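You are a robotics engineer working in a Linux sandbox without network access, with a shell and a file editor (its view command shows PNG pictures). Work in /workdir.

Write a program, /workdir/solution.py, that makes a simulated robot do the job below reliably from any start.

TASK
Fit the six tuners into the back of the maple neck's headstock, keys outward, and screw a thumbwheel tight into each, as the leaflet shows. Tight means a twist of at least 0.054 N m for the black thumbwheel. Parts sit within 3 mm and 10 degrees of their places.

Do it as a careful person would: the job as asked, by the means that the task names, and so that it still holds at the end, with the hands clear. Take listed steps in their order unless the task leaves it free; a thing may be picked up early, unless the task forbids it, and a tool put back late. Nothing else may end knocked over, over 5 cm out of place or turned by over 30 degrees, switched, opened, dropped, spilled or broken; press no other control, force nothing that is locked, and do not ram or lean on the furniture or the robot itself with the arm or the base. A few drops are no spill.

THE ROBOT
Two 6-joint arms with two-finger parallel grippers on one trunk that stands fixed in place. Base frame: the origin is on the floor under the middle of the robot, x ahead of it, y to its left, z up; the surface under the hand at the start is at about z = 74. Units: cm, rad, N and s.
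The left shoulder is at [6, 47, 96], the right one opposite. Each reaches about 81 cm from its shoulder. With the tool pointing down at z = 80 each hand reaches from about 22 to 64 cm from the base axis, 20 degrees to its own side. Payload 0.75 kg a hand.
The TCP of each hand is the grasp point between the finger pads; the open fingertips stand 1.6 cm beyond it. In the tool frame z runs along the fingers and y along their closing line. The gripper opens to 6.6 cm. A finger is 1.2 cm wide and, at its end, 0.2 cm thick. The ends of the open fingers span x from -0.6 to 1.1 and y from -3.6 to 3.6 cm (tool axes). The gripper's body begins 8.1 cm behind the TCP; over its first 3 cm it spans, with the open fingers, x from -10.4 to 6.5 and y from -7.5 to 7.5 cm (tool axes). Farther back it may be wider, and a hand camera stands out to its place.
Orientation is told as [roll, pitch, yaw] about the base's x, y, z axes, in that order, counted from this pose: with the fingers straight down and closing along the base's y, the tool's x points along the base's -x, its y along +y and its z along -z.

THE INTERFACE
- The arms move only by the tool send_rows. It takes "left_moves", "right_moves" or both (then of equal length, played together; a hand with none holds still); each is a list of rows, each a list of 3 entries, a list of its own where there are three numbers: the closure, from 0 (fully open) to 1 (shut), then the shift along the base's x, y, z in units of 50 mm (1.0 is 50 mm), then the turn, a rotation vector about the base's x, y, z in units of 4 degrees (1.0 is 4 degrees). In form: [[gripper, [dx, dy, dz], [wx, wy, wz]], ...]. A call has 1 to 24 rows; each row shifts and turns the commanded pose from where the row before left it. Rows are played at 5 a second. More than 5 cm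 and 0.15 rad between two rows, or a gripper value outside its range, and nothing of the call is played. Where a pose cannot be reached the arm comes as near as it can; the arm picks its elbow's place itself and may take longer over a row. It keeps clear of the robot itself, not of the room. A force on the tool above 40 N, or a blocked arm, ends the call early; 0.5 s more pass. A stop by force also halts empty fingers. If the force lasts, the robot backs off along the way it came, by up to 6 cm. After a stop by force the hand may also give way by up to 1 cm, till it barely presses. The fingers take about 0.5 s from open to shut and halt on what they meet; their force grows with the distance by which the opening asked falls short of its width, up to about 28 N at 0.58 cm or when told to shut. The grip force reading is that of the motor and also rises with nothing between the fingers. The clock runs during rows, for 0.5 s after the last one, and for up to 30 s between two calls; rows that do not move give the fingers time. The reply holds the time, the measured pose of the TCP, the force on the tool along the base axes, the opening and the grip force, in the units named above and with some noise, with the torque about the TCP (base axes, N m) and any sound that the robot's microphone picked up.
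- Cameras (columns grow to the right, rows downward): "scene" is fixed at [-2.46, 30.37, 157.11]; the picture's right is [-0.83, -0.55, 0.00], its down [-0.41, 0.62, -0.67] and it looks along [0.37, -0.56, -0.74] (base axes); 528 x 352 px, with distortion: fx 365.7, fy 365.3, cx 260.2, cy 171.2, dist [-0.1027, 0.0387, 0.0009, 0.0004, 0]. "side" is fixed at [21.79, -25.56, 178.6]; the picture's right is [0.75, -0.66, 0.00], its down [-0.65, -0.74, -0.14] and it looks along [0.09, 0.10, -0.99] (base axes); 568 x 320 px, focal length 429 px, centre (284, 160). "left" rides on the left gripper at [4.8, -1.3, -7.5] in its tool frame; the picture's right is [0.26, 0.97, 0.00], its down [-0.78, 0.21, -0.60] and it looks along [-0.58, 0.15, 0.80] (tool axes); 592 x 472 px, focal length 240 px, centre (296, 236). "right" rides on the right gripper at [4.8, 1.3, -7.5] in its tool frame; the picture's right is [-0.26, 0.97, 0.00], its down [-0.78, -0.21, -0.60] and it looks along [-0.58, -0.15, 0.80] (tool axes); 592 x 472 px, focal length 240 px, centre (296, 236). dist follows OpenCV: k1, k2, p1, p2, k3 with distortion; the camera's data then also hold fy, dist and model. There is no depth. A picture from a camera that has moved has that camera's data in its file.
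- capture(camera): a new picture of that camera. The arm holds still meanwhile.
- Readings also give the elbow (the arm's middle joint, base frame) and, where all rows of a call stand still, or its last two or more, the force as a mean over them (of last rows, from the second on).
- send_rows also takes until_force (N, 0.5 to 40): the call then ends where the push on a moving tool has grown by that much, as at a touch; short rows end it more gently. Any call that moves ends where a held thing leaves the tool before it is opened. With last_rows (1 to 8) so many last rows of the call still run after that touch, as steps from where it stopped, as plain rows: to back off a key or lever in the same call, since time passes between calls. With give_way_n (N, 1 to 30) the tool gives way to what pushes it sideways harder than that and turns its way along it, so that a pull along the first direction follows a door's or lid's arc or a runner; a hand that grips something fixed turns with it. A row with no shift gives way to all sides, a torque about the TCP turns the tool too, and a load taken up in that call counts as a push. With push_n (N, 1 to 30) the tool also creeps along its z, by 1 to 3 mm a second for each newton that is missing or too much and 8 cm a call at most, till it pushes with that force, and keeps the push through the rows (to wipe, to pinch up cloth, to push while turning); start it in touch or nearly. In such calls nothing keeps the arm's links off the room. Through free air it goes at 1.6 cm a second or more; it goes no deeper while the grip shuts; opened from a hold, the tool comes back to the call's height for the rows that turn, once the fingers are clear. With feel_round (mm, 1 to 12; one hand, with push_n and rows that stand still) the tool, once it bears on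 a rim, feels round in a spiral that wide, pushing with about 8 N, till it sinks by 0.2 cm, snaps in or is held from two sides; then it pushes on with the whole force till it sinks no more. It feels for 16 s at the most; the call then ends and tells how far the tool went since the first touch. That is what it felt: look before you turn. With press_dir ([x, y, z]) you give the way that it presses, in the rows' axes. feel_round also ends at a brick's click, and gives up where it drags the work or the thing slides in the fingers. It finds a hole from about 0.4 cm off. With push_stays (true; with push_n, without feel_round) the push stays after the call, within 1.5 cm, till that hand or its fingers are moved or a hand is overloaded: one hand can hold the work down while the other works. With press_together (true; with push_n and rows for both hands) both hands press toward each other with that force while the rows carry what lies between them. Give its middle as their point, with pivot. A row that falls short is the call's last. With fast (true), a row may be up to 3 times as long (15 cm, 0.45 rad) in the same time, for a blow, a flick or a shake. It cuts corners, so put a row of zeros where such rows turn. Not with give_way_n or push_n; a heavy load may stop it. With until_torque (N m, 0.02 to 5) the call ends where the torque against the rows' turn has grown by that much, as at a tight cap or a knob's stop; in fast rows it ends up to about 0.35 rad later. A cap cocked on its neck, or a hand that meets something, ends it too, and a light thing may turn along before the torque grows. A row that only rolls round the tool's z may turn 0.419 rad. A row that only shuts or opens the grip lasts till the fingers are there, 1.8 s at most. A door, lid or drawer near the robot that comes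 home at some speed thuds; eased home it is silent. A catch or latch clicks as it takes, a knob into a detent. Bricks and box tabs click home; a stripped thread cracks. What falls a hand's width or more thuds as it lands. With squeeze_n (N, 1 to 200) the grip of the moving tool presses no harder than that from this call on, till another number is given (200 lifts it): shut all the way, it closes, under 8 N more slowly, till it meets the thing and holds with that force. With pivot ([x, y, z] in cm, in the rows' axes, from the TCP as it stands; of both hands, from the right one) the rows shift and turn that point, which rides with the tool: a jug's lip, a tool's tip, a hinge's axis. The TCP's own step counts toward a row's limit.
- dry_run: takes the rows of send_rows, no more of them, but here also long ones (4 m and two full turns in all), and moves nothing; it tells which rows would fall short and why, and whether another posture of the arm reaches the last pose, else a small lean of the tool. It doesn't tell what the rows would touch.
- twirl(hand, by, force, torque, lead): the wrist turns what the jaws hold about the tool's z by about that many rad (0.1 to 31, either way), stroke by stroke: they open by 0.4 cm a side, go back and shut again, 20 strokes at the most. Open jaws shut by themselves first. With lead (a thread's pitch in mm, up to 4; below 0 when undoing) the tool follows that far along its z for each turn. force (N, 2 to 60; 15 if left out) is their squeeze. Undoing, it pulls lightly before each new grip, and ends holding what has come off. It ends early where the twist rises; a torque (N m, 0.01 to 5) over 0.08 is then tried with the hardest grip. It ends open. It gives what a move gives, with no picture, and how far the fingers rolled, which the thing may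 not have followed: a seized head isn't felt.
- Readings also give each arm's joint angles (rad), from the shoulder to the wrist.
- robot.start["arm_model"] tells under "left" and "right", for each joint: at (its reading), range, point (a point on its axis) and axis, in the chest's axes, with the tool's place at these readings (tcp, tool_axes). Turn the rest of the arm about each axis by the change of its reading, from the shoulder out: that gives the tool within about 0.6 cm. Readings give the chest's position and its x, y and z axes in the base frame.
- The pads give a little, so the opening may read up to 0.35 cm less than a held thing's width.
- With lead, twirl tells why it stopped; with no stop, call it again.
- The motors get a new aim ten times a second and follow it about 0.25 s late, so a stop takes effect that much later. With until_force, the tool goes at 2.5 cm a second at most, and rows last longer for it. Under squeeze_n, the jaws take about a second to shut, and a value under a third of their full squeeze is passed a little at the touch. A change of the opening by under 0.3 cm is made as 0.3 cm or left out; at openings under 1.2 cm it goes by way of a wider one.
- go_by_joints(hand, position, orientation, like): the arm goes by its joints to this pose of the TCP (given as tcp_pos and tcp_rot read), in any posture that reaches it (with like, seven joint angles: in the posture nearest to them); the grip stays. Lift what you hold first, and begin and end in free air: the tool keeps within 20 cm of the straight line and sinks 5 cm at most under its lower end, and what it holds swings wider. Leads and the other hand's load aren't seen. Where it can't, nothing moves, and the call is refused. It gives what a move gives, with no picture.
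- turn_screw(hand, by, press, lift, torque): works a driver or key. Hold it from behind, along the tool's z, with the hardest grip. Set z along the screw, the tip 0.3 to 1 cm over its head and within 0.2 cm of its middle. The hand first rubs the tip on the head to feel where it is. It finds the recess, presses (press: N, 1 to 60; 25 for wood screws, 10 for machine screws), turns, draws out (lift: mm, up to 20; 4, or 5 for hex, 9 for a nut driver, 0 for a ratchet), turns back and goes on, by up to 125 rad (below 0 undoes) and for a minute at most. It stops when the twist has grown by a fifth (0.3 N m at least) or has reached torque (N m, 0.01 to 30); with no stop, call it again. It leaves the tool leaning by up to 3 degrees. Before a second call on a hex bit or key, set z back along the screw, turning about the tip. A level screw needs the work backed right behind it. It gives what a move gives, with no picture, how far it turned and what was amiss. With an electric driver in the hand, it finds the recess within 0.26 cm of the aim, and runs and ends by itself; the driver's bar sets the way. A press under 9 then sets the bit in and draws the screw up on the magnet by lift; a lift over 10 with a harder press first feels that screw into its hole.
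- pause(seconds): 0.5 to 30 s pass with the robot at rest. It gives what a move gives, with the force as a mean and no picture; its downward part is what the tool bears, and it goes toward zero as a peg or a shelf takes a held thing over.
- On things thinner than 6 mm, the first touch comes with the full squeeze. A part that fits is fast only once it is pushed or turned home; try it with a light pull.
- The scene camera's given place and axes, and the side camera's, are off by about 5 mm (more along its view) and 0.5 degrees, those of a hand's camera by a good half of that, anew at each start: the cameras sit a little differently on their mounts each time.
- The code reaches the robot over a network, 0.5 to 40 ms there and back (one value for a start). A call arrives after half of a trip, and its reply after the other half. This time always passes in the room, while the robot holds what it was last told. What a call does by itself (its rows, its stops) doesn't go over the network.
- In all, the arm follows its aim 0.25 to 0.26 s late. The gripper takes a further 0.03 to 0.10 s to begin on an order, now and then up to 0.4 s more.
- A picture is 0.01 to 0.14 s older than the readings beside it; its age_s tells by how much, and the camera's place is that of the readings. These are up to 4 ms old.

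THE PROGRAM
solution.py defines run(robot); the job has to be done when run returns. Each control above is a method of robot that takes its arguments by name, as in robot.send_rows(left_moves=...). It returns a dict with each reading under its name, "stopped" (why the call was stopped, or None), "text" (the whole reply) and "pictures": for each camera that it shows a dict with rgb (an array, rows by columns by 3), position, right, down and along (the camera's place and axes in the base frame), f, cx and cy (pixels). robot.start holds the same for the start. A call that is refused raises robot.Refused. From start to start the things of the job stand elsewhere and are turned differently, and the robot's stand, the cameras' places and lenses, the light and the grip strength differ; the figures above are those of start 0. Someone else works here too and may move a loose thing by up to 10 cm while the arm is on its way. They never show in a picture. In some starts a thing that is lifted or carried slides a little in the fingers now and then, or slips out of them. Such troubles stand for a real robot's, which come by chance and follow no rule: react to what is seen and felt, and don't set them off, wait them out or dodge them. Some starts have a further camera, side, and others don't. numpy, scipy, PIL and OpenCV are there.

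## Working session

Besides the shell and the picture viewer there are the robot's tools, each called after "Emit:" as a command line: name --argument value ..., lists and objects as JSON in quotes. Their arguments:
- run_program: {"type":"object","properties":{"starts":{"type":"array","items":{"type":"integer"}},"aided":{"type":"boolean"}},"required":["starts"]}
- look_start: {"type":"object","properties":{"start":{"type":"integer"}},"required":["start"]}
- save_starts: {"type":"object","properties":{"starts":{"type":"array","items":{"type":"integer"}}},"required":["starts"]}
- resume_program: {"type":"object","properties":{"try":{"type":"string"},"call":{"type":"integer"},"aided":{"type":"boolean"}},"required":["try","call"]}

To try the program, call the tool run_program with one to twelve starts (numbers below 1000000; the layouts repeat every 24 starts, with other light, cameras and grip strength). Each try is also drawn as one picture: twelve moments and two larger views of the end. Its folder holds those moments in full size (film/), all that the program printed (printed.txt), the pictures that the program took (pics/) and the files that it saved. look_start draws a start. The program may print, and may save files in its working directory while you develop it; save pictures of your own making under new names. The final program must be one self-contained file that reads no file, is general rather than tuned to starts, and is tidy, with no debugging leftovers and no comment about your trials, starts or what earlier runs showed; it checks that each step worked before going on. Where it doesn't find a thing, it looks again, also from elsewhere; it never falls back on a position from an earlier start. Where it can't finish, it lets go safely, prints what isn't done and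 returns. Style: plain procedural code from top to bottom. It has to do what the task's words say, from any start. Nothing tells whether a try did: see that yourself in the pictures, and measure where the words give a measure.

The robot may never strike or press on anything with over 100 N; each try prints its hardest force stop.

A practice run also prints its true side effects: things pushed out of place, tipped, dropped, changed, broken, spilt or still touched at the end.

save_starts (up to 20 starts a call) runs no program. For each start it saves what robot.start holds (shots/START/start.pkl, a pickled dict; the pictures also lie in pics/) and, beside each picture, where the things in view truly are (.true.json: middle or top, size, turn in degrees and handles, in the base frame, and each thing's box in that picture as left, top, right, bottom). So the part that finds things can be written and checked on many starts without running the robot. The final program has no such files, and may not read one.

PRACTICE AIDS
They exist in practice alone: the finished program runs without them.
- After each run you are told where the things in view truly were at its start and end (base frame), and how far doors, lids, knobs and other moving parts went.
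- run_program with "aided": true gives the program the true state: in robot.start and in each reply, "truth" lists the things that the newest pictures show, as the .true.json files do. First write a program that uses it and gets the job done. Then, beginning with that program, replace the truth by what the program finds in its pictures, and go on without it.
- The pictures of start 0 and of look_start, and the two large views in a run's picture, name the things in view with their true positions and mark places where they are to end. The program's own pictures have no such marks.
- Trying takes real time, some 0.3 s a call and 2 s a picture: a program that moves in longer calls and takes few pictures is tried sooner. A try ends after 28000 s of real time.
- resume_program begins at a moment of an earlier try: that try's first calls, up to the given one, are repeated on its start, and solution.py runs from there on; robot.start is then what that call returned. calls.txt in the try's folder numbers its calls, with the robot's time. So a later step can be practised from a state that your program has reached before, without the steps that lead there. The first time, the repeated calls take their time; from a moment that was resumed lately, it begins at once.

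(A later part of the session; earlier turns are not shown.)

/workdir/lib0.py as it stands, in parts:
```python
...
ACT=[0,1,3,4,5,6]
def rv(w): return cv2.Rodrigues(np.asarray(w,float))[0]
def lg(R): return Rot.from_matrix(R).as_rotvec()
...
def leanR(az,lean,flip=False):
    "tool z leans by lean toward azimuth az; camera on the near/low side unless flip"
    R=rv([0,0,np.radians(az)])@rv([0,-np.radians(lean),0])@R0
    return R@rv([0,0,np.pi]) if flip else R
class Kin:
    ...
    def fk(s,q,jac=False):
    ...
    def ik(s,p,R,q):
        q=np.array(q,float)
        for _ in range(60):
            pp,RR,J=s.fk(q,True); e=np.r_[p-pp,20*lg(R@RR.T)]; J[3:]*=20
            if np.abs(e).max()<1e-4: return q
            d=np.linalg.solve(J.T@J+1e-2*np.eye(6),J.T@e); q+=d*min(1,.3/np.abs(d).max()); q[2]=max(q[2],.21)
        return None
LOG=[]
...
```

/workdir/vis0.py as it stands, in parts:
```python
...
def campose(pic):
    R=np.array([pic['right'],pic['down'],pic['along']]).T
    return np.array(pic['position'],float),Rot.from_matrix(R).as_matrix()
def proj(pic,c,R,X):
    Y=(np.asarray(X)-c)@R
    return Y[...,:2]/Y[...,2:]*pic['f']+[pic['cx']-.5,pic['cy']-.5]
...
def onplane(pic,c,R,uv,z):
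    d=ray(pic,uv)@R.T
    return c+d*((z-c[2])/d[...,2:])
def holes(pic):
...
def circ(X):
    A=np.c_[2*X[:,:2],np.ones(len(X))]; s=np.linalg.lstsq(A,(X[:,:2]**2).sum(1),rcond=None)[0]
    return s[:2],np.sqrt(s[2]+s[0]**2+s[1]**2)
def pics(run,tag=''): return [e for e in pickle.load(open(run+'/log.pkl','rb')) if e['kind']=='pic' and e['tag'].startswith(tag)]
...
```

```bash
cd /workdir; cat > lib1.py <<'E'
HALF=np.array([2.,21,7,3,5,8])*1e-3
class Arm:
    def __init__(s,robot,h):
        s.r=robot;s.h=h;s.p,s.R=pose(robot.start,h);s.g=0.;s.rd=robot.start;s.k=Kin(robot.start,h)
        s.dq=np.zeros(6);s.c=np.array([0,-14,-10,0,0,0])*1e-3;s.u=s.q()
    def q(s):
        q=np.array(s.rd[s.h+'_joint angles'])[ACT];r=s.k.ik(*pose(s.rd,s.h),q)
        return q if r is None else r
    def pose(s): return s.k.fk(s.q()+s.dq)
    def width(s): return s.rd[s.h+'_gripper_width']
    def send(s,U,G=None,**kw):
        rows=[]
        for i,u in enumerate(U):
            p,R=s.k.fk(u);d=p-s.p;w=lg(R@s.R.T)
            n=max(1,int(np.ceil(max(np.linalg.norm(d)/4.9,np.linalg.norm(w)/.145))))
            if G is not None: s.g=G[i] if np.ndim(G) else G
            rows+=[[float(s.g),list(d/n/5),list(w/n/np.radians(4))]]*n
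            s.p,s.R,s.u=p,R,u
        while rows:
            s.rd=s.r.send_rows(**{s.h+'_moves':rows[:24]},**kw); rows=rows[24:]
            x=[l for l in s.rd['text'].split('\n') if not l.startswith(('left','right','chest','time'))]
            if s.rd['stopped'] or x: print('!!',s.rd['stopped'],x)
        LOG.append(dict(kind='go',h=s.h,p=s.p,R=s.R,g=s.g,rd={k:v for k,v in s.rd.items() if k!='pictures'}))
    def follow(s,Q,g=None,learn=True,**kw):
        q0=s.q();U=[];last=q0;sg=np.zeros(6)
        for i,q in enumerate(Q):
            sg=np.clip((q-last)/.0015,-1,1);last=q
            U.append(q+s.c+HALF*sg)
        U+=[U[-1]]*2+[Q[-1]+s.c]
        s.send(U,g,**kw)
        if learn: s.c+=.7*np.clip(Q[-1]-s.q(),-.015,.015)*np.abs(sg)
    def line(s,p,R,step,rstep,n=None):
        q=s.q()+s.dq;p0,R0_=s.k.fk(q);w=lg(R@R0_.T)
        n=n or max(1,int(np.ceil(max(np.linalg.norm(p-p0)/step,np.linalg.norm(w)/rstep))))
        Q=[]
        for t in np.arange(1,n+1)/n:
            q=s.k.ik(p0+t*(p-p0),rv(t*w)@R0_,q); assert q is not None,'unreachable'
            Q.append(q-s.dq)
        return Q
    def go(s,p,R,g=None,step=3.,rstep=.12,n=None,**kw):
        s.follow(s.line(np.array(p,float),R,step,rstep,n),g,**kw)
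    def settle(s,p,R,tol=.06,n=5,tip=np.array([.3,0,1.2])):
        for i in range(n):
            pp,RR=s.pose()
            if np.linalg.norm(pp+RR@tip-p-R@tip)<tol and np.linalg.norm(lg(R@RR.T))<.012: break
            s.go(p,R)
        return i
    def grip(s,w,n=2,**kw): s.send([s.u]*n,1-w/6.6,**kw)
    def snap(s,tag='',cam=None):
        cam=cam or s.h
        c=s.r.capture(camera=cam); pic=c['pictures'][cam];s.truth=c.get('truth')
        LOG.append(dict(kind='pic',tag=tag,h=s.h,cam=cam,pic=pic,p=s.p,R=s.R,g=s.g,truth=c.get('truth'),dq=s.dq.copy(),rd={k:v for k,v in s.rd.items() if k!='pictures'}))
        return pic
    def rep(a,tag='',p=None,R=None):
        pp,RR=a.pose()
        print(tag,pp.round(2),'' if p is None else ((pp-p).round(2),np.degrees(lg(RR@R.T)).round(1)),'F',a.rd[a.h+'_contact_force'],'M',a.rd[a.h+'_moment'],'w',a.width(),a.rd[a.h+'_grip_force'],'t',a.rd['time'])
E
cat > e4.py <<'E'
def run(robot):
    L=Arm(robot,'left');R=Arm(robot,'right')
    L.go([30,25,100],leanR(0,0))
    rng=np.random.default_rng(0)
    for p0,T in [([55,-8,90],leanR(40,35)),([36,-20,86],leanR(0,0)),([52,-8,88],leanR(0,45))]:
        R.go(p0,T);R.rep('big',np.array(p0),T)
        for k in range(6):
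            p=p0+rng.normal(size=3)*[1,.3][k%2]
            o=[]
            for i in range(4):
                R.go(p,T);pp,RR=R.pose();o.append('%s %.1f'%((pp-p).round(2),np.degrees(np.linalg.norm(lg(RR@T.T)))))
            print(' | '.join(o),(R.c*1e3).round())
E
cat lib0.py lib1.py e4.py > solution.py
```

```text
(no output)
```

Emit:
run_program --starts '[8]' --aided true

```text
start 8: the program ran to its end; ended at 108 s after 76 calls; force stops 0; side effects: none; picture: runs/006_start8/film.png
truly, at the start (base frame, cm): treble side tuner middle [36.4, -0.9, 76.6], turned -72.0 degrees; treble side tuner middle [38.1, -6.1, 76.6], turned -72.0 degrees; treble side tuner middle [39.9, -11.3, 76.6], turned -72.0 degrees; bass side tuner middle [29.4, -3.2, 76.6], turned -72.0 degrees; bass side tuner middle [31.1, -8.4, 76.6], turned -72.0 degrees; bass side tuner middle [36.7, -21.2, 75.3], turned -7.0 degrees; black thumbwheel middle [41.8, -19.8, 74.8], turned -151.0 degrees; black thumbwheel middle [39.2, -50.2, 74.8], turned 156.0 degrees; black thumbwheel middle [31.9, -54.2, 74.8], turned 135.0 degrees; black thumbwheel middle [27.1, -21.9, 74.8], turned 170.0 degrees; black thumbwheel middle [35.9, -44.1, 74.8], turned -82.0 degrees; black thumbwheel middle [37.9, -57.1, 74.8], turned 130.0 degrees; tuner block middle [34.7, -7.4, 75.6], turned -72.0 degrees; red tape gun middle [40.7, 14.4, 76.9], turned 2.0 degrees; maple guitar neck middle [49.3, -34.2, 77.6], turned -90.0 degrees; thumbwheel block middle [33.3, -32.0, 74.8], turned -90.0 degrees
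truly, at the end (base frame, cm): treble side tuner middle [36.4, -0.9, 76.6], turned -72.0 degrees; treble side tuner middle [38.1, -6.1, 76.6], turned -72.0 degrees; treble side tuner middle [39.9, -11.3, 76.6], turned -72.0 degrees; bass side tuner middle [29.4, -3.2, 76.6], turned -72.0 degrees; bass side tuner middle [31.1, -8.4, 76.6], turned -72.0 degrees; bass side tuner middle [36.7, -21.2, 75.3], turned -7.0 degrees; black thumbwheel middle [41.8, -19.8, 74.8], turned -151.0 degrees; black thumbwheel middle [39.2, -50.2, 74.8], turned 156.0 degrees; black thumbwheel middle [31.9, -54.2, 74.8], turned 135.0 degrees; black thumbwheel middle [27.1, -21.9, 74.8], turned 170.0 degrees; black thumbwheel middle [35.9, -44.1, 74.8], turned -82.0 degrees; black thumbwheel middle [37.9, -57.1, 74.8], turned 130.0 degrees; tuner block middle [34.7, -7.4, 75.6], turned -72.0 degrees; tuner leaflet middle [66.9, -23.5, 87.3], turned -88.0 degrees; red tape gun middle [40.7, 14.4, 76.9], turned 2.0 degrees; brown carton right bottom flap middle [29.8, 34.0, 74.4], turned to -0.0 degrees (shut 90.0, open 0.0)
truly, parts that move: brown carton right bottom flap turns from 90 (shut) to 0 (open) degrees: -0 at the start, -0 to -0 on the way, -0 at the end; brown carton back bottom flap turns from 90 (shut) to 0 (open) degrees: 0 at the start, 0 to 0 on the way, 0 at the end
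4 -0.14] 0.1 | [-0.05  0.06  0.05] 0.2 | [-0.12 -0.03 -0.21] 0.3 | [0.04 0.12 0.23] 0.4 [  1. -13. -15. -14.   4.  18.]
[-0.08 -0.17 -0.25] 0.2 | [ 0.19 -0.01 -0.24] 0.2 | [ 0.09  0.01 -0.35] 0.1 | [-0.09  0.01 -0.16] 0.5 [  4. -24. -16. -19.   8.  23.]
[0.19 0.11 0.24] 0.5 | [-0.01 -0.    0.13] 0.3 | [-0.09  0.04  0.1 ] 0.1 | [0.01 0.06 0.17] 0.3 [  2. -19. -14.  -6.  10.   6.]
[ 0.05  0.07 -0.03] 0.1 | [-0.1   0.19  0.13] 0.6 | [-0.12 -0.17 -0.15] 0.6 | [-0.07  0.13  0.08] 0.7 [  1. -19. -13. -21.   6.  17.]
[-0.01 -0.16  0.17] 0.3 | [ 0.1  -0.07 -0.04] 0.2 | [ 0.17 -0.13 -0.07] 0.5 | [0.13 0.09 0.2 ] 0.4 [  4. -18. -14. -15.   4.  19.]
big [ 36.16 -20.    86.74] (array([ 0.16, -0.  ,  0.74]), array([ 0.1, -1.4, -0.4])) F [-1.5, -2.1, 0.0] M [-0.02, 0.12, 0.01] w 6.61 0.1 t 41.4
[-0.02  0.01  0.23] 0.5 | [ 0.07  0.09 -0.17] 0.3 | [-0.07 -0.05  0.11] 0.4 | [ 0.1   0.03 -0.04] 0.2 [ -2.  -8. -15.   6.   3.  -5.]
[0.2  0.29 0.12] 0.6 | [-0.01 -0.05  0.15] 0.2 | [-0.04 -0.    0.08] 0.2 | [0.08 0.07 0.07] 0.5 [ -3.  -2. -12.   3.   7.  -6.]
[-0.03  0.04 -0.29] 0.7 | [0.01 0.02 0.23] 0.6 | [-0.01 -0.03 -0.1 ] 0.3 | [-0.03 -0.02  0.01] 0.3 [ -5.  -8.  -7.   7.  -0. -10.]
[ 0.11 -0.01  0.2 ] 0.6 | [ 0.08 -0.15 -0.14] 0.5 | [0.17 0.11 0.09] 0.6 | [-0.11 -0.08 -0.1 ] 0.6 [-1. -7. -7.  8. -0. -7.]
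[0.08 0.03 0.26] 0.5 | [-0.15  0.09 -0.15] 0.5 | [ 0.08 -0.04  0.22] 0.2 | [-0.15 -0.02 -0.42] 0.3 [-2. -6. -9.  5.  5. -7.]
[-0.12 -0.27 -0.22] 0.5 | [-0.08 -0.03 -0.09] 0.3 | [0.09 0.11 0.09] 0.3 | [-0.02  0.07  0.09] 0.2 [ -1.  -6. -11.   5.   5.  -6.]
big [51.97 -8.21 87.3 ] (array([-0.03, -0.21, -0.7 ]), array([-0.7,  0.4,  0.3])) F [-4.3, -6.2, -2.3] M [0.2, -0.12, 0.33] w 6.61 0.0 t 75.9
[-0.03 -0.08 -0.23] 0.3 | [-0.05  0.02 -0.07] 0.2 | [-0.06  0.12 -0.08] 0.3 | [ 0.12 -0.11 -0.07] 0.3 [  2. -18. -15.   9.   7.  -6.]
[0.03 0.27 0.3 ] 0.4 | [-0.12  0.03 -0.14] 0.4 | [-0.05 -0.05 -0.11] 0.5 | [ 0.05 -0.09 -0.03] 0.4 [ -2. -19. -16.  17.   5. -19.]
[-0.2  -0.13 -0.  ] 0.6 | [0.02 0.08 0.21] 0.3 | [ 0.03  0.03 -0.04] 0.2 | [-0.01  0.02  0.01] 0.2 [ -2. -14. -21.  16.   5. -16.]
[ 0.16 -0.06 -0.27] 0.2 | [-0.05  0.01 -0.04] 0.2 | [0.04 0.08 0.07] 0.2 | [0.03 0.1  0.09] 0.1 [  0. -18. -16.  11.   8.  -9.]
[-0.19  0.01  0.21] 0.1 | [-0.09  0.17  0.12] 0.4 | [ 0.02 -0.06 -0.15] 0.3 | [-0.09  0.12 -0.12] 0.3 [ -5. -16. -21.  17.   8. -17.]
[-0.11 -0.03  0.23] 0.2 | [ 0.11 -0.09  0.09] 0.2 | [ 0.12 -0.16  0.08] 0.3 | [ 0.14 -0.01  0.16] 0.2 [  0.  -8. -22.  16.   7. -14.]
```

```bash
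cd /workdir; r=$(ls -d runs/* | tail -1); cat $r/printed.txt
```

```text
big [55.1  -8.15 89.87] (array([ 0.1 , -0.15, -0.13]), array([ 0.3, -0.2,  0.5])) F [-2.9, -3.0, -3.1] M [0.31, -0.24, -0.03] w 6.61 0.2 t 6.5
[-0.13  0.04 -0.11] 0.2 | [-0.05 -0.05 -0.11] 0.2 | [-0.01  0.13  0.23] 0.5 | [ 0.1  -0.02  0.08] 0.4 [  3. -13. -15. -11.   7.  13.]
[-0.12  0.04 -0.14] 0.1 | [-0.05  0.06  0.05] 0.2 | [-0.12 -0.03 -0.21] 0.3 | [0.04 0.12 0.23] 0.4 [  1. -13. -15. -14.   4.  18.]
[-0.08 -0.17 -0.25] 0.2 | [ 0.19 -0.01 -0.24] 0.2 | [ 0.09  0.01 -0.35] 0.1 | [-0.09  0.01 -0.16] 0.5 [  4. -24. -16. -19.   8.  23.]
[0.19 0.11 0.24] 0.5 | [-0.01 -0.    0.13] 0.3 | [-0.09  0.04  0.1 ] 0.1 | [0.01 0.06 0.17] 0.3 [  2. -19. -14.  -6.  10.   6.]
[ 0.05  0.07 -0.03] 0.1 | [-0.1   0.19  0.13] 0.6 | [-0.12 -0.17 -0.15] 0.6 | [-0.07  0.13  0.08] 0.7 [  1. -19. -13. -21.   6.  17.]
[-0.01 -0.16  0.17] 0.3 | [ 0.1  -0.07 -0.04] 0.2 | [ 0.17 -0.13 -0.07] 0.5 | [0.13 0.09 0.2 ] 0.4 [  4. -18. -14. -15.   4.  19.]
big [ 36.16 -20.    86.74] (array([ 0.16, -0.  ,  0.74]), array([ 0.1, -1.4, -0.4])) F [-1.5, -2.1, 0.0] M [-0.02, 0.12, 0.01] w 6.61 0.1 t 41.4
[-0.02  0.01  0.23] 0.5 | [ 0.07  0.09 -0.17] 0.3 | [-0.07 -0.05  0.11] 0.4 | [ 0.1   0.03 -0.04] 0.2 [ -2.  -8. -15.   6.   3.  -5.]
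[0.2  0.29 0.12] 0.6 | [-0.01 -0.05  0.15] 0.2 | [-0.04 -0.    0.08] 0.2 | [0.08 0.07 0.07] 0.5 [ -3.  -2. -12.   3.   7.  -6.]
[-0.03  0.04 -0.29] 0.7 | [0.01 0.02 0.23] 0.6 | [-0.01 -0.03 -0.1 ] 0.3 | [-0.03 -0.02  0.01] 0.3 [ -5.  -8.  -7.   7.  -0. -10.]
[ 0.11 -0.01  0.2 ] 0.6 | [ 0.08 -0.15 -0.14] 0.5 | [0.17 0.11 0.09] 0.6 | [-0.11 -0.08 -0.1 ] 0.6 [-1. -7. -7.  8. -0. -7.]
[0.08 0.03 0.26] 0.5 | [-0.15  0.09 -0.15] 0.5 | [ 0.08 -0.04  0.22] 0.2 | [-0.15 -0.02 -0.42] 0.3 [-2. -6. -9.  5.  5. -7.]
[-0.12 -0.27 -0.22] 0.5 | [-0.08 -0.03 -0.09] 0.3 | [0.09 0.11 0.09] 0.3 | [-0.02  0.07  0.09] 0.2 [ -1.  -6. -11.   5.   5.  -6.]
big [51.97 -8.21 87.3 ] (array([-0.03, -0.21, -0.7 ]), array([-0.7,  0.4,  0.3])) F [-4.3, -6.2, -2.3] M [0.2, -0.12, 0.33] w 6.61 0.0 t 75.9
[-0.03 -0.08 -0.23] 0.3 | [-0.05  0.02 -0.07] 0.2 | [-0.06  0.12 -0.08] 0.3 | [ 0.12 -0.11 -0.07] 0.3 [  2. -18. -15.   9.   7.  -6.]
[0.03 0.27 0.3 ] 0.4 | [-0.12  0.03 -0.14] 0.4 | [-0.05 -0.05 -0.11] 0.5 | [ 0.05 -0.09 -0.03] 0.4 [ -2. -19. -16.  17.   5. -19.]
[-0.2  -0.13 -0.  ] 0.6 | [0.02 0.08 0.21] 0.3 | [ 0.03  0.03 -0.04] 0.2 | [-0.01  0.02  0.01] 0.2 [ -2. -14. -21.  16.   5. -16.]
[ 0.16 -0.06 -0.27] 0.2 | [-0.05  0.01 -0.04] 0.2 | [0.04 0.08 0.07] 0.2 | [0.03 0.1  0.09] 0.1 [  0. -18. -16.  11.   8.  -9.]
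[-0.19  0.01  0.21] 0.1 | [-0.09  0.17  0.12] 0.4 | [ 0.02 -0.06 -0.15] 0.3 | [-0.09  0.12 -0.12] 0.3 [ -5. -16. -21.  17.   8. -17.]
[-0.11 -0.03  0.23] 0.2 | [ 0.11 -0.09  0.09] 0.2 | [ 0.12 -0.16  0.08] 0.3 | [ 0.14 -0.01  0.16] 0.2 [  0.  -8. -22.  16.   7. -14.]
```

```bash
cd /workdir; cat > e5.py <<'E'
def run(robot):
    L=Arm(robot,'left');R=Arm(robot,'right')
    L.go([30,25,100],leanR(0,0))
    p0=np.array([55,-8,90.]);T=leanR(40,35)
    R.go(p0,T);R.go(p0,T)
    Z=[0,[0,0,0],[0,0,0]]
    def show(t,r): print(t,r['right_tcp_pos'],r['right_tcp_rot'],r['right_contact_force'],r['right_moment'])
    for i in range(12): show('zero',robot.send_rows(right_moves=[Z]*3))
    for i in range(25): show('x',robot.send_rows(right_moves=[[0,[.004,0,0],[0,0,0]]]+[Z]*2))
    for i in range(25): show('ry',robot.send_rows(right_moves=[[0,[0,0,0],[0,0,.03]]]+[Z]*2))
    for i in range(6):
        robot.send_rows(right_moves=[[0,[0,0,.8],[0,0,0]]]+[Z]*2)
        show('rep',robot.send_rows(right_moves=[[0,[0,0,-.8],[0,0,0]]]+[Z]*2))
    for i in range(6):
        robot.send_rows(right_moves=[[0,[0,0,.8],[0,0,0]]]+[Z]*2)
        show('rep slow',robot.send_rows(right_moves=[[0,[0,0,-.1],[0,0,0]]]*8+[Z]*2))
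E
cat lib0.py lib1.py e5.py > solution.py
```

```text
(no output)
```

Emit:
run_program --starts '[8]' --aided true

```text
start 8: the program ran to its end; ended at 113 s after 89 calls; force stops 0; side effects: none; picture: runs/007_start8/film.png
truly, at the start (base frame, cm): treble side tuner middle [36.4, -0.9, 76.6], turned -72.0 degrees; treble side tuner middle [38.1, -6.1, 76.6], turned -72.0 degrees; treble side tuner middle [39.9, -11.3, 76.6], turned -72.0 degrees; bass side tuner middle [29.4, -3.2, 76.6], turned -72.0 degrees; bass side tuner middle [31.1, -8.4, 76.6], turned -72.0 degrees; bass side tuner middle [36.7, -21.2, 75.3], turned -7.0 degrees; black thumbwheel middle [41.8, -19.8, 74.8], turned -151.0 degrees; black thumbwheel middle [39.2, -50.2, 74.8], turned 156.0 degrees; black thumbwheel middle [31.9, -54.2, 74.8], turned 135.0 degrees; black thumbwheel middle [27.1, -21.9, 74.8], turned 170.0 degrees; black thumbwheel middle [35.9, -44.1, 74.8], turned -82.0 degrees; black thumbwheel middle [37.9, -57.1, 74.8], turned 130.0 degrees; tuner block middle [34.7, -7.4, 75.6], turned -72.0 degrees; red tape gun middle [40.7, 14.4, 76.9], turned 2.0 degrees; maple guitar neck middle [49.3, -34.2, 77.6], turned -90.0 degrees; thumbwheel block middle [33.3, -32.0, 74.8], turned -90.0 degrees
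truly, at the end (base frame, cm): treble side tuner middle [36.4, -0.9, 76.6], turned -72.0 degrees; treble side tuner middle [38.1, -6.1, 76.6], turned -72.0 degrees; treble side tuner middle [39.9, -11.3, 76.6], turned -72.0 degrees; bass side tuner middle [29.4, -3.2, 76.6], turned -72.0 degrees; bass side tuner middle [31.1, -8.4, 76.6], turned -72.0 degrees; bass side tuner middle [36.7, -21.2, 75.3], turned -7.0 degrees; black thumbwheel middle [41.8, -19.8, 74.8], turned -151.0 degrees; black thumbwheel middle [39.2, -50.2, 74.8], turned 156.0 degrees; black thumbwheel middle [31.9, -54.2, 74.8], turned 135.0 degrees; black thumbwheel middle [27.1, -21.9, 74.8], turned 170.0 degrees; black thumbwheel middle [35.9, -44.1, 74.8], turned -82.0 degrees; black thumbwheel middle [37.9, -57.1, 74.8], turned 130.0 degrees; tuner leaflet middle [66.9, -23.5, 87.3], turned -88.0 degrees; tuner block middle [34.7, -7.4, 75.6], turned -72.0 degrees; brown carton right bottom flap middle [29.8, 34.0, 74.4], turned to -0.0 degrees (shut 90.0, open 0.0); brown carton back bottom flap middle [29.4, 37.5, 75.1], turned to 0.0 degrees (shut 90.0, open 0.0)
truly, parts that move: brown carton right bottom flap turns from 90 (shut) to 0 (open) degrees: -0 at the start, -0 to -0 on the way, -0 at the end; brown carton back bottom flap turns from 90 (shut) to 0 (open) degrees: 0 at the start, 0 to 0 on the way, 0 at the end
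0.14, 0.02, 0.01]
ry [55.42, -7.76, 90.78] [-0.004, -0.627, 0.726] [3.0, 3.8, 3.6] [-0.31, 0.26, 0.04]
ry [55.44, -7.81, 90.71] [-0.003, -0.626, 0.728] [6.1, 5.7, 2.7] [-0.32, 0.29, 0.0]
ry [55.43, -7.83, 90.68] [-0.004, -0.625, 0.727] [5.0, 5.0, 2.8] [-0.3, 0.27, 0.06]
ry [55.43, -7.86, 90.64] [-0.004, -0.625, 0.728] [-0.8, 0.2, 3.2] [-0.15, 0.14, 0.02]
ry [55.43, -7.86, 90.63] [-0.003, -0.625, 0.726] [-2.1, -0.3, 1.1] [-0.13, 0.11, 0.04]
ry [55.37, -7.72, 90.66] [0.005, -0.627, 0.733] [2.3, 2.4, 3.3] [-0.3, 0.31, 0.06]
ry [55.4, -7.73, 90.65] [0.005, -0.628, 0.733] [2.0, 2.4, 2.9] [-0.33, 0.28, 0.07]
ry [55.42, -7.76, 90.63] [0.005, -0.628, 0.733] [-1.2, -0.3, 1.4] [-0.16, 0.06, 0.03]
ry [55.39, -7.81, 90.64] [0.006, -0.623, 0.735] [-13.9, -10.4, -1.5] [0.21, -0.33, -0.04]
ry [55.4, -7.81, 90.65] [0.006, -0.623, 0.735] [-7.9, -5.1, 1.1] [-0.04, 0.11, 0.02]
ry [55.41, -7.81, 90.66] [0.006, -0.623, 0.735] [-6.7, -3.6, 1.3] [-0.06, 0.1, 0.03]
ry [55.43, -7.81, 90.66] [0.004, -0.623, 0.735] [2.3, 2.6, 2.5] [-0.31, 0.34, 0.01]
ry [55.4, -7.77, 90.65] [0.002, -0.624, 0.747] [2.6, 2.4, 2.9] [-0.31, 0.28, 0.02]
ry [55.4, -7.78, 90.63] [0.002, -0.624, 0.747] [1.2, 1.7, 3.2] [-0.28, 0.28, 0.04]
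ry [55.41, -7.79, 90.61] [0.002, -0.624, 0.747] [1.7, 1.3, 2.9] [-0.29, 0.37, 0.02]
ry [55.41, -7.8, 90.59] [0.002, -0.624, 0.747] [1.2, 2.1, 2.9] [-0.31, 0.34, 0.06]
ry [55.42, -7.83, 90.56] [0.002, -0.624, 0.747] [2.3, 1.8, 2.5] [-0.33, 0.32, 0.07]
rep [55.52, -7.81, 91.07] [-0.002, -0.628, 0.752] [4.4, 3.5, 3.8] [-0.3, 0.29, 0.05]
rep [55.4, -7.94, 91.01] [0.0, -0.623, 0.751] [7.4, 4.8, 2.6] [-0.34, 0.3, 0.06]
rep [55.44, -7.93, 91.32] [-0.002, -0.633, 0.75] [2.7, 1.8, 5.8] [-0.34, 0.31, 0.05]
rep [54.97, -7.96, 90.71] [0.0, -0.62, 0.747] [7.9, 5.5, 4.5] [-0.34, 0.32, 0.04]
rep [55.18, -7.76, 91.31] [-0.002, -0.632, 0.752] [3.4, 2.7, 5.8] [-0.33, 0.33, 0.05]
rep [55.59, -7.72, 91.47] [-0.002, -0.634, 0.753] [3.5, 2.8, 5.0] [-0.33, 0.29, 0.06]
rep slow [55.55, -7.64, 91.45] [-0.002, -0.634, 0.752] [3.1, 2.3, 6.1] [-0.31, 0.35, 0.08]
rep slow [55.62, -7.7, 91.4] [-0.002, -0.634, 0.752] [2.1, 2.4, 5.7] [-0.32, 0.33, 0.05]
rep slow [55.53, -7.87, 91.31] [-0.002, -0.634, 0.751] [3.2, 1.9, 5.7] [-0.3, 0.31, 0.07]
rep slow [55.61, -7.83, 91.33] [-0.002, -0.635, 0.752] [3.4, 2.8, 5.2] [-0.34, 0.31, 0.05]
rep slow [55.61, -7.81, 91.4] [-0.002, -0.633, 0.75] [2.8, 3.0, 6.3] [-0.3, 0.31, 0.08]
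rep slow [55.56, -7.94, 91.25] [-0.002, -0.63, 0.749] [3.1, 3.7, 5.2] [-0.32, 0.3, 0.08]
```

```bash
cd /workdir; r=$(ls -d runs/* | tail -1); head -62 $r/printed.txt
```

```text
zero [54.94, -8.14, 89.9] [0.002, -0.611, 0.7] [2.2, 2.5, -2.4] [0.07, -0.24, -0.03]
zero [54.93, -8.14, 89.91] [0.002, -0.611, 0.7] [1.8, 2.5, -1.8] [0.08, -0.2, -0.01]
zero [54.93, -8.14, 89.92] [0.002, -0.611, 0.7] [2.8, 2.6, -1.9] [0.07, -0.21, -0.02]
zero [54.93, -8.14, 89.92] [0.002, -0.611, 0.7] [2.4, 1.4, -2.1] [0.05, -0.21, -0.01]
zero [54.93, -8.14, 89.93] [0.002, -0.611, 0.7] [2.5, 1.6, -1.8] [0.06, -0.19, -0.03]
zero [54.92, -8.14, 89.94] [0.002, -0.611, 0.7] [1.3, 2.0, -1.1] [0.03, -0.18, -0.01]
zero [54.92, -8.14, 89.93] [0.002, -0.611, 0.7] [1.7, 2.1, -1.2] [0.06, -0.15, -0.02]
zero [54.92, -8.14, 89.93] [0.002, -0.611, 0.7] [2.6, 2.8, -1.2] [0.04, -0.15, -0.02]
zero [54.92, -8.14, 89.94] [0.002, -0.611, 0.7] [1.4, 2.6, -1.7] [0.06, -0.14, -0.03]
zero [54.91, -8.14, 89.95] [0.002, -0.611, 0.7] [1.2, 1.9, -1.2] [0.08, -0.15, 0.02]
zero [54.91, -8.14, 89.96] [0.002, -0.611, 0.7] [2.0, 2.0, -1.2] [0.06, -0.13, -0.02]
zero [54.91, -8.14, 89.97] [0.002, -0.611, 0.7] [2.7, 1.7, -1.3] [0.03, -0.11, 0.01]
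x [54.91, -8.13, 89.98] [0.002, -0.611, 0.7] [-1.6, -0.7, -1.2] [-0.01, -0.02, 0.01]
x [54.94, -8.1, 90.03] [0.002, -0.612, 0.699] [-9.0, -8.3, -3.6] [0.2, -0.28, 0.0]
x [54.95, -8.09, 90.06] [0.002, -0.612, 0.699] [-9.5, -8.6, -3.2] [0.24, -0.33, 0.02]
x [54.98, -8.07, 90.11] [0.002, -0.614, 0.699] [-9.8, -8.5, -2.2] [0.21, -0.29, 0.0]
x [55.02, -8.02, 90.26] [0.002, -0.616, 0.699] [-11.0, -8.4, -3.2] [0.25, -0.31, 0.03]
x [55.03, -8.0, 90.29] [0.002, -0.616, 0.699] [-9.9, -8.4, -2.1] [0.24, -0.28, -0.02]
x [55.04, -8.01, 90.29] [0.002, -0.616, 0.699] [-7.8, -7.4, -2.3] [0.21, -0.27, -0.01]
x [55.05, -8.0, 90.31] [0.002, -0.618, 0.7] [-7.2, -4.8, -0.5] [0.12, -0.16, -0.02]
x [55.06, -7.99, 90.32] [0.002, -0.618, 0.7] [-6.2, -4.1, -0.3] [0.01, -0.07, -0.01]
x [55.13, -7.93, 90.43] [0.002, -0.619, 0.7] [-12.0, -9.8, -1.6] [0.18, -0.28, -0.02]
x [55.14, -7.91, 90.45] [0.002, -0.621, 0.703] [-10.6, -6.9, -1.2] [0.1, -0.3, -0.01]
x [55.16, -7.91, 90.47] [0.002, -0.621, 0.701] [-8.7, -6.5, 0.0] [0.09, -0.26, 0.0]
x [55.17, -7.91, 90.48] [0.002, -0.621, 0.701] [-8.9, -5.9, -1.7] [0.1, -0.25, 0.01]
x [55.19, -7.93, 90.49] [0.002, -0.621, 0.701] [-8.0, -5.1, -0.1] [0.11, -0.23, -0.01]
x [55.2, -7.93, 90.5] [0.002, -0.621, 0.701] [-6.2, -4.6, -0.3] [0.09, -0.23, -0.01]
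x [55.21, -7.93, 90.51] [0.002, -0.621, 0.703] [-10.4, -7.3, -1.4] [0.11, -0.31, -0.03]
x [55.28, -7.87, 90.67] [0.002, -0.625, 0.704] [-13.5, -10.1, -1.1] [0.16, -0.34, -0.03]
x [55.31, -7.87, 90.68] [0.002, -0.625, 0.702] [-13.3, -9.5, -1.4] [0.2, -0.34, -0.02]
x [55.32, -7.87, 90.68] [0.002, -0.625, 0.704] [-4.8, -4.0, 0.9] [-0.02, -0.1, -0.02]
x [55.32, -7.88, 90.67] [0.002, -0.625, 0.702] [-4.9, -3.9, 0.3] [0.0, -0.09, 0.04]
x [55.32, -7.88, 90.68] [0.002, -0.623, 0.702] [-13.8, -10.4, -1.2] [0.2, -0.36, 0.01]
x [55.35, -7.86, 90.73] [0.002, -0.625, 0.702] [-13.2, -10.6, -1.4] [0.24, -0.27, 0.01]
x [55.37, -7.85, 90.75] [0.002, -0.625, 0.702] [-11.2, -9.0, -0.3] [0.17, -0.29, 0.0]
x [55.38, -7.84, 90.76] [0.002, -0.625, 0.704] [-12.7, -8.9, -0.5] [0.08, -0.25, -0.01]
x [55.4, -7.84, 90.78] [0.002, -0.625, 0.702] [-12.2, -7.9, -0.5] [0.09, -0.26, 0.03]
ry [55.42, -7.82, 90.78] [0.002, -0.625, 0.704] [-14.9, -10.3, -1.0] [0.19, -0.34, -0.01]
ry [55.44, -7.82, 90.8] [0.002, -0.627, 0.702] [-13.0, -10.3, -1.1] [0.14, -0.32, 0.01]
ry [55.46, -7.81, 90.81] [0.002, -0.627, 0.702] [-12.8, -8.4, -0.3] [0.15, -0.32, -0.01]
ry [55.47, -7.81, 90.81] [0.0, -0.627, 0.703] [-8.3, -5.3, 0.4] [0.14, -0.27, -0.01]
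ry [55.41, -7.79, 90.79] [-0.002, -0.625, 0.714] [-8.6, -5.9, -0.5] [0.12, -0.24, 0.01]
ry [55.42, -7.79, 90.79] [-0.002, -0.625, 0.714] [-8.6, -5.4, 0.1] [0.09, -0.28, 0.0]
ry [55.42, -7.8, 90.77] [-0.002, -0.623, 0.714] [0.9, 1.1, 2.3] [-0.04, -0.02, 0.03]
ry [55.43, -7.83, 90.74] [0.0, -0.623, 0.714] [2.0, 2.6, 2.0] [-0.14, 0.02, 0.01]
ry [55.42, -7.76, 90.78] [-0.004, -0.627, 0.726] [3.0, 3.8, 3.6] [-0.31, 0.26, 0.04]
ry [55.44, -7.81, 90.71] [-0.003, -0.626, 0.728] [6.1, 5.7, 2.7] [-0.32, 0.29, 0.0]
ry [55.43, -7.83, 90.68] [-0.004, -0.625, 0.727] [5.0, 5.0, 2.8] [-0.3, 0.27, 0.06]
ry [55.43, -7.86, 90.64] [-0.004, -0.625, 0.728] [-0.8, 0.2, 3.2] [-0.15, 0.14, 0.02]
ry [55.43, -7.86, 90.63] [-0.003, -0.625, 0.726] [-2.1, -0.3, 1.1] [-0.13, 0.11, 0.04]
ry [55.37, -7.72, 90.66] [0.005, -0.627, 0.733] [2.3, 2.4, 3.3] [-0.3, 0.31, 0.06]
ry [55.4, -7.73, 90.65] [0.005, -0.628, 0.733] [2.0, 2.4, 2.9] [-0.33, 0.28, 0.07]
ry [55.42, -7.76, 90.63] [0.005, -0.628, 0.733] [-1.2, -0.3, 1.4] [-0.16, 0.06, 0.03]
ry [55.39, -7.81, 90.64] [0.006, -0.623, 0.735] [-13.9, -10.4, -1.5] [0.21, -0.33, -0.04]
ry [55.4, -7.81, 90.65] [0.006, -0.623, 0.735] [-7.9, -5.1, 1.1] [-0.04, 0.11, 0.02]
ry [55.41, -7.81, 90.66] [0.006, -0.623, 0.735] [-6.7, -3.6, 1.3] [-0.06, 0.1, 0.03]
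ry [55.43, -7.81, 90.66] [0.004, -0.623, 0.735] [2.3, 2.6, 2.5] [-0.31, 0.34, 0.01]
ry [55.4, -7.77, 90.65] [0.002, -0.624, 0.747] [2.6, 2.4, 2.9] [-0.31, 0.28, 0.02]
ry [55.4, -7.78, 90.63] [0.002, -0.624, 0.747] [1.2, 1.7, 3.2] [-0.28, 0.28, 0.04]
ry [55.41, -7.79, 90.61] [0.002, -0.624, 0.747] [1.7, 1.3, 2.9] [-0.29, 0.37, 0.02]
ry [55.41, -7.8, 90.59] [0.002, -0.624, 0.747] [1.2, 2.1, 2.9] [-0.31, 0.34, 0.06]
ry [55.42, -7.83, 90.56] [0.002, -0.624, 0.747] [2.3, 1.8, 2.5] [-0.33, 0.32, 0.07]
```

```bash
cd /workdir; cat > mod0.py <<'E'
from vis0 import *
CM={'right':np.array([4.82,1.28,-7.48]),'left':np.array([4.82,-1.28,-7.48])}
RM={'right':Rot.from_matrix([[-0.256,-0.776,-0.577],[0.967,-0.205,-0.153],[0.001,-0.597,0.803]]).as_matrix(),
    'left':Rot.from_matrix([[0.256,-0.776,-0.577],[0.967,0.205,0.153],[0.0,-0.597,0.803]]).as_matrix()}
CAL8=dict(dq=np.array([0.008,-0.003,-0.004,-0.005,-0.002,-0.014]),rot=np.array([.002,.002,-.005]),off=np.array([-.008,-.168,.281]))
def truecam(k,pic,rd,h,cal):
    c,R=campose(pic);T=R@RM[h].T;q=k.ik(c-T@CM[h],T,np.array(rd[h+'_joint angles'])[ACT])
    p,T=k.fk(q+cal['dq']);return p+T@(CM[h]+cal['off']),T@rv(cal['rot'])@RM[h]
def ring(r,z,n=20,c=(0,0)):
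    t=np.arange(n)*2*np.pi/n;return np.c_[c[0]+r*np.cos(t),c[1]+r*np.sin(t),np.full(n,z)]
def ycyl(x,z,r,y0,y1): 
    a=ring(r,0,12);return np.vstack([np.c_[x+a[:,0],np.full(12,y),z+a[:,1]] for y in(y0,y1)])
def rbox(lo,hi,r):
    lo=np.array(lo)+r;hi=np.array(hi)-r
    d=np.array([[a,b,c] for a in(-1,0,1) for b in(-1,0,1) for c in(-1,0,1) if a or b or c],float);d/=np.linalg.norm(d,axis=1)[:,None]
    return np.array([np.where(s,hi,lo)+r*u for s in np.ndindex(2,2,2) for u in d if np.all(u*(2*np.array(s)-1)>=0)])
def tuner(m=None):
    m=dict(dict(r=1.,h=1.,top=1.4,rt=.4,bx0=-1.3,bx1=-.55,by0=-.55,by1=1.55,bz0=0,bz1=.9,kx=-.9,kz=.5,kw=.9,ky0=2.3,ky1=3.8,kt=.35,kr=.28,rb=.45,lb=.9,rp=.28,px=-1.05,py=.8,lp=.4),**(m or{}))
    g=type('o',(),m)
    return dict(drum=np.vstack([ring(g.r,0),ring(g.r,g.h),ring(g.rt,g.top)]),box=rbox([g.bx0,g.by0,g.bz0],[g.bx1,g.by1,g.bz1],.1),
      collar=ycyl(g.kx,g.kz,.33,g.by1,g.by1+.3),shaft=ycyl(g.kx,g.kz,.17,g.by1,g.ky0),key=rbox([g.kx-g.kw,g.ky0,g.kz-g.kt],[g.kx+g.kw,g.ky1,g.kz+g.kt],g.kr),
      bush=np.vstack([ring(g.rb,0),ring(g.rb,-g.lb)]),post=np.vstack([ring(g.rp,0),ring(g.rp,-2.6)]),pin=np.vstack([ring(.12,z,8,(g.px,g.py)) for z in(0,-g.lp)]),hole=ring(.3,g.top))
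def overlay(pic,c,R,items,half=45,sc=5,centre=None,gam=.7):
    cen=proj(pic,c,R,centre).round().astype(int)
    im=cv2.getRectSubPix(np.ascontiguousarray(pic['rgb'][:,:,::-1]),(2*half+1,2*half+1),(float(cen[0]),float(cen[1])))
    im=cv2.resize((255*(im/255.)**gam).astype(np.uint8),None,fx=sc,fy=sc,interpolation=cv2.INTER_CUBIC)
    for X in items:
        P=(proj(pic,c,R,X)-cen+half+.5)*sc-.5
        cv2.polylines(im,[np.int32(cv2.convexHull(np.float32(P))*8)],True,(0,0,255),1,cv2.LINE_AA,3)
    return im
def grid(ims,cols,f='v/a.png'):
    h=max(i.shape[0] for i in ims);w=max(i.shape[1] for i in ims)
    M=np.zeros(((len(ims)+cols-1)//cols*h,cols*w,3),np.uint8)
    for k,i in enumerate(ims): M[k//cols*h:k//cols*h+i.shape[0],k%cols*w:k%cols*w+i.shape[1]]=i
    cv2.imwrite(f,M)
E
cat > t7.py <<'E'
from mod0 import *
st=pickle.load(open('shots/8/start.pkl','rb'));k=Kin(st,'right')
E=pics('runs/004_start8')
cams={i:truecam(k,E[i]['pic'],E[i]['rd'],'right',CAL8) for i in range(11,31)}
# hand-picked picture points in the enlarged sheets: post tip, pin tip, key end
def px(i,x,y): j=i-20; return (np.array([x-494*(j%4),y-468*(j//4)])+.5)/2.6-.5+[210,80]
def tri(obs):
    def res(X): return np.ravel([proj(E[i]['pic'],*cams[i],X)-px(i,x,y) for i,x,y in obs])
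    s=least_squares(res,[36,-21,75.]);return s.x,np.std(s.fun)
print('tip',tri([(20,139,317),(21,587,244),(22,1114,157),(23,1694,114),(24,159,731),(26,1239,853),(27,1820,800),(28,368,1170),(30,1128,1259)]))
print('pin',tri([(20,233,248),(21,706,252),(22,1186,242),(23,1668,222),(24,222,824),(25,778,861),(30,1232,1177)]))
print('key',tri([(20,269,138),(21,812,202),(22,1296,278),(23,1727,321),(24,325,858),(25,815,745),(26,1207,622),(27,1631,654),(28,127,1194),(29,614,1065),(30,1277,1072)]))
print('hole',tri([(26,1381,707),(27,1821,584),(28,190,1020),(29,801,996)]))
for i in(11,12,15,16):
    c,R=cams[i];print([ (a.round(2),round(b,2)) for a,b in [circ(onplane(E[i]['pic'],c,R,h['pts'],77.2)) for h in holes(E[i]['pic'])]])
E
python3 t7.py
```

```text
tip (array([ 38.196, -23.195,  75.671]), np.float64(0.6035564294560058))
pin (array([ 37.466, -20.93 ,  74.705]), np.float64(0.4716921048737567))
key (array([ 35.305, -19.81 ,  75.172]), np.float64(0.3609457402321448))
hole (array([ 38.616, -19.271,  75.609]), np.float64(0.4241367902337789))
[(array([ 33.36, -12.87]), np.float64(0.26)), (array([ 34.47, -13.62]), np.float64(0.56)), (array([ 38.16, -10.86]), np.float64(0.43)), (array([ 35.22, -25.41]), np.float64(0.25)), (array([48.77, -5.71]), np.float64(0.54)), (array([ 48.79, -10.28]), np.float64(0.54)), (array([ 48.8 , -14.85]), np.float64(0.53)), (array([54.95, -5.68]), np.float64(0.53)), (array([ 54.96, -10.26]), np.float64(0.53)), (array([ 54.99, -14.83]), np.float64(0.53)), (array([47.85, -4.51]), np.float64(0.19))]
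[(array([31.85, -3.26]), np.float64(0.25)), (array([ 33.31, -12.9 ]), np.float64(0.26)), (array([ 34.42, -13.65]), np.float64(0.56)), (array([48.83, -6.01]), np.float64(0.56)), (array([ 48.84, -10.67]), np.float64(0.55)), (array([ 48.86, -15.32]), np.float64(0.55)), (array([55.13, -5.99]), np.float64(0.55)), (array([ 55.14, -10.65]), np.float64(0.54)), (array([ 55.16, -15.31]), np.float64(0.54)), (array([47.89, -4.78]), np.float64(0.19)), (array([47.9 , -9.44]), np.float64(0.2)), (array([ 47.92, -14.1 ]), np.float64(0.2))]
[(array([ 34.41, -13.61]), np.float64(0.56)), (array([ 33.3 , -12.85]), np.float64(0.26)), (array([37.09, -7.71]), np.float64(0.56)), (array([33.31, -8.8 ]), np.float64(0.44)), (array([35.54, -2.1 ]), np.float64(0.68)), (array([31.45, -3.37]), np.float64(0.48))]
[(array([ 33.39, -12.86]), np.float64(0.26)), (array([ 34.51, -13.61]), np.float64(0.56)), (array([ 55.12, -14.45]), np.float64(0.56)), (array([48.82, -5.25]), np.float64(0.56)), (array([55.06, -5.23]), np.float64(0.55)), (array([35.79, -6.48]), np.float64(0.23)), (array([35.61, -2.31]), np.float64(0.56)), (array([ 47.94, -13.27]), np.float64(0.19)), (array([44.26, -4.29]), np.float64(0.32)), (array([47.91, -8.63]), np.float64(0.18)), (array([47.89, -4.04]), np.float64(0.19)), (array([ 56.04, -13.23]), np.float64(0.19))]
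```

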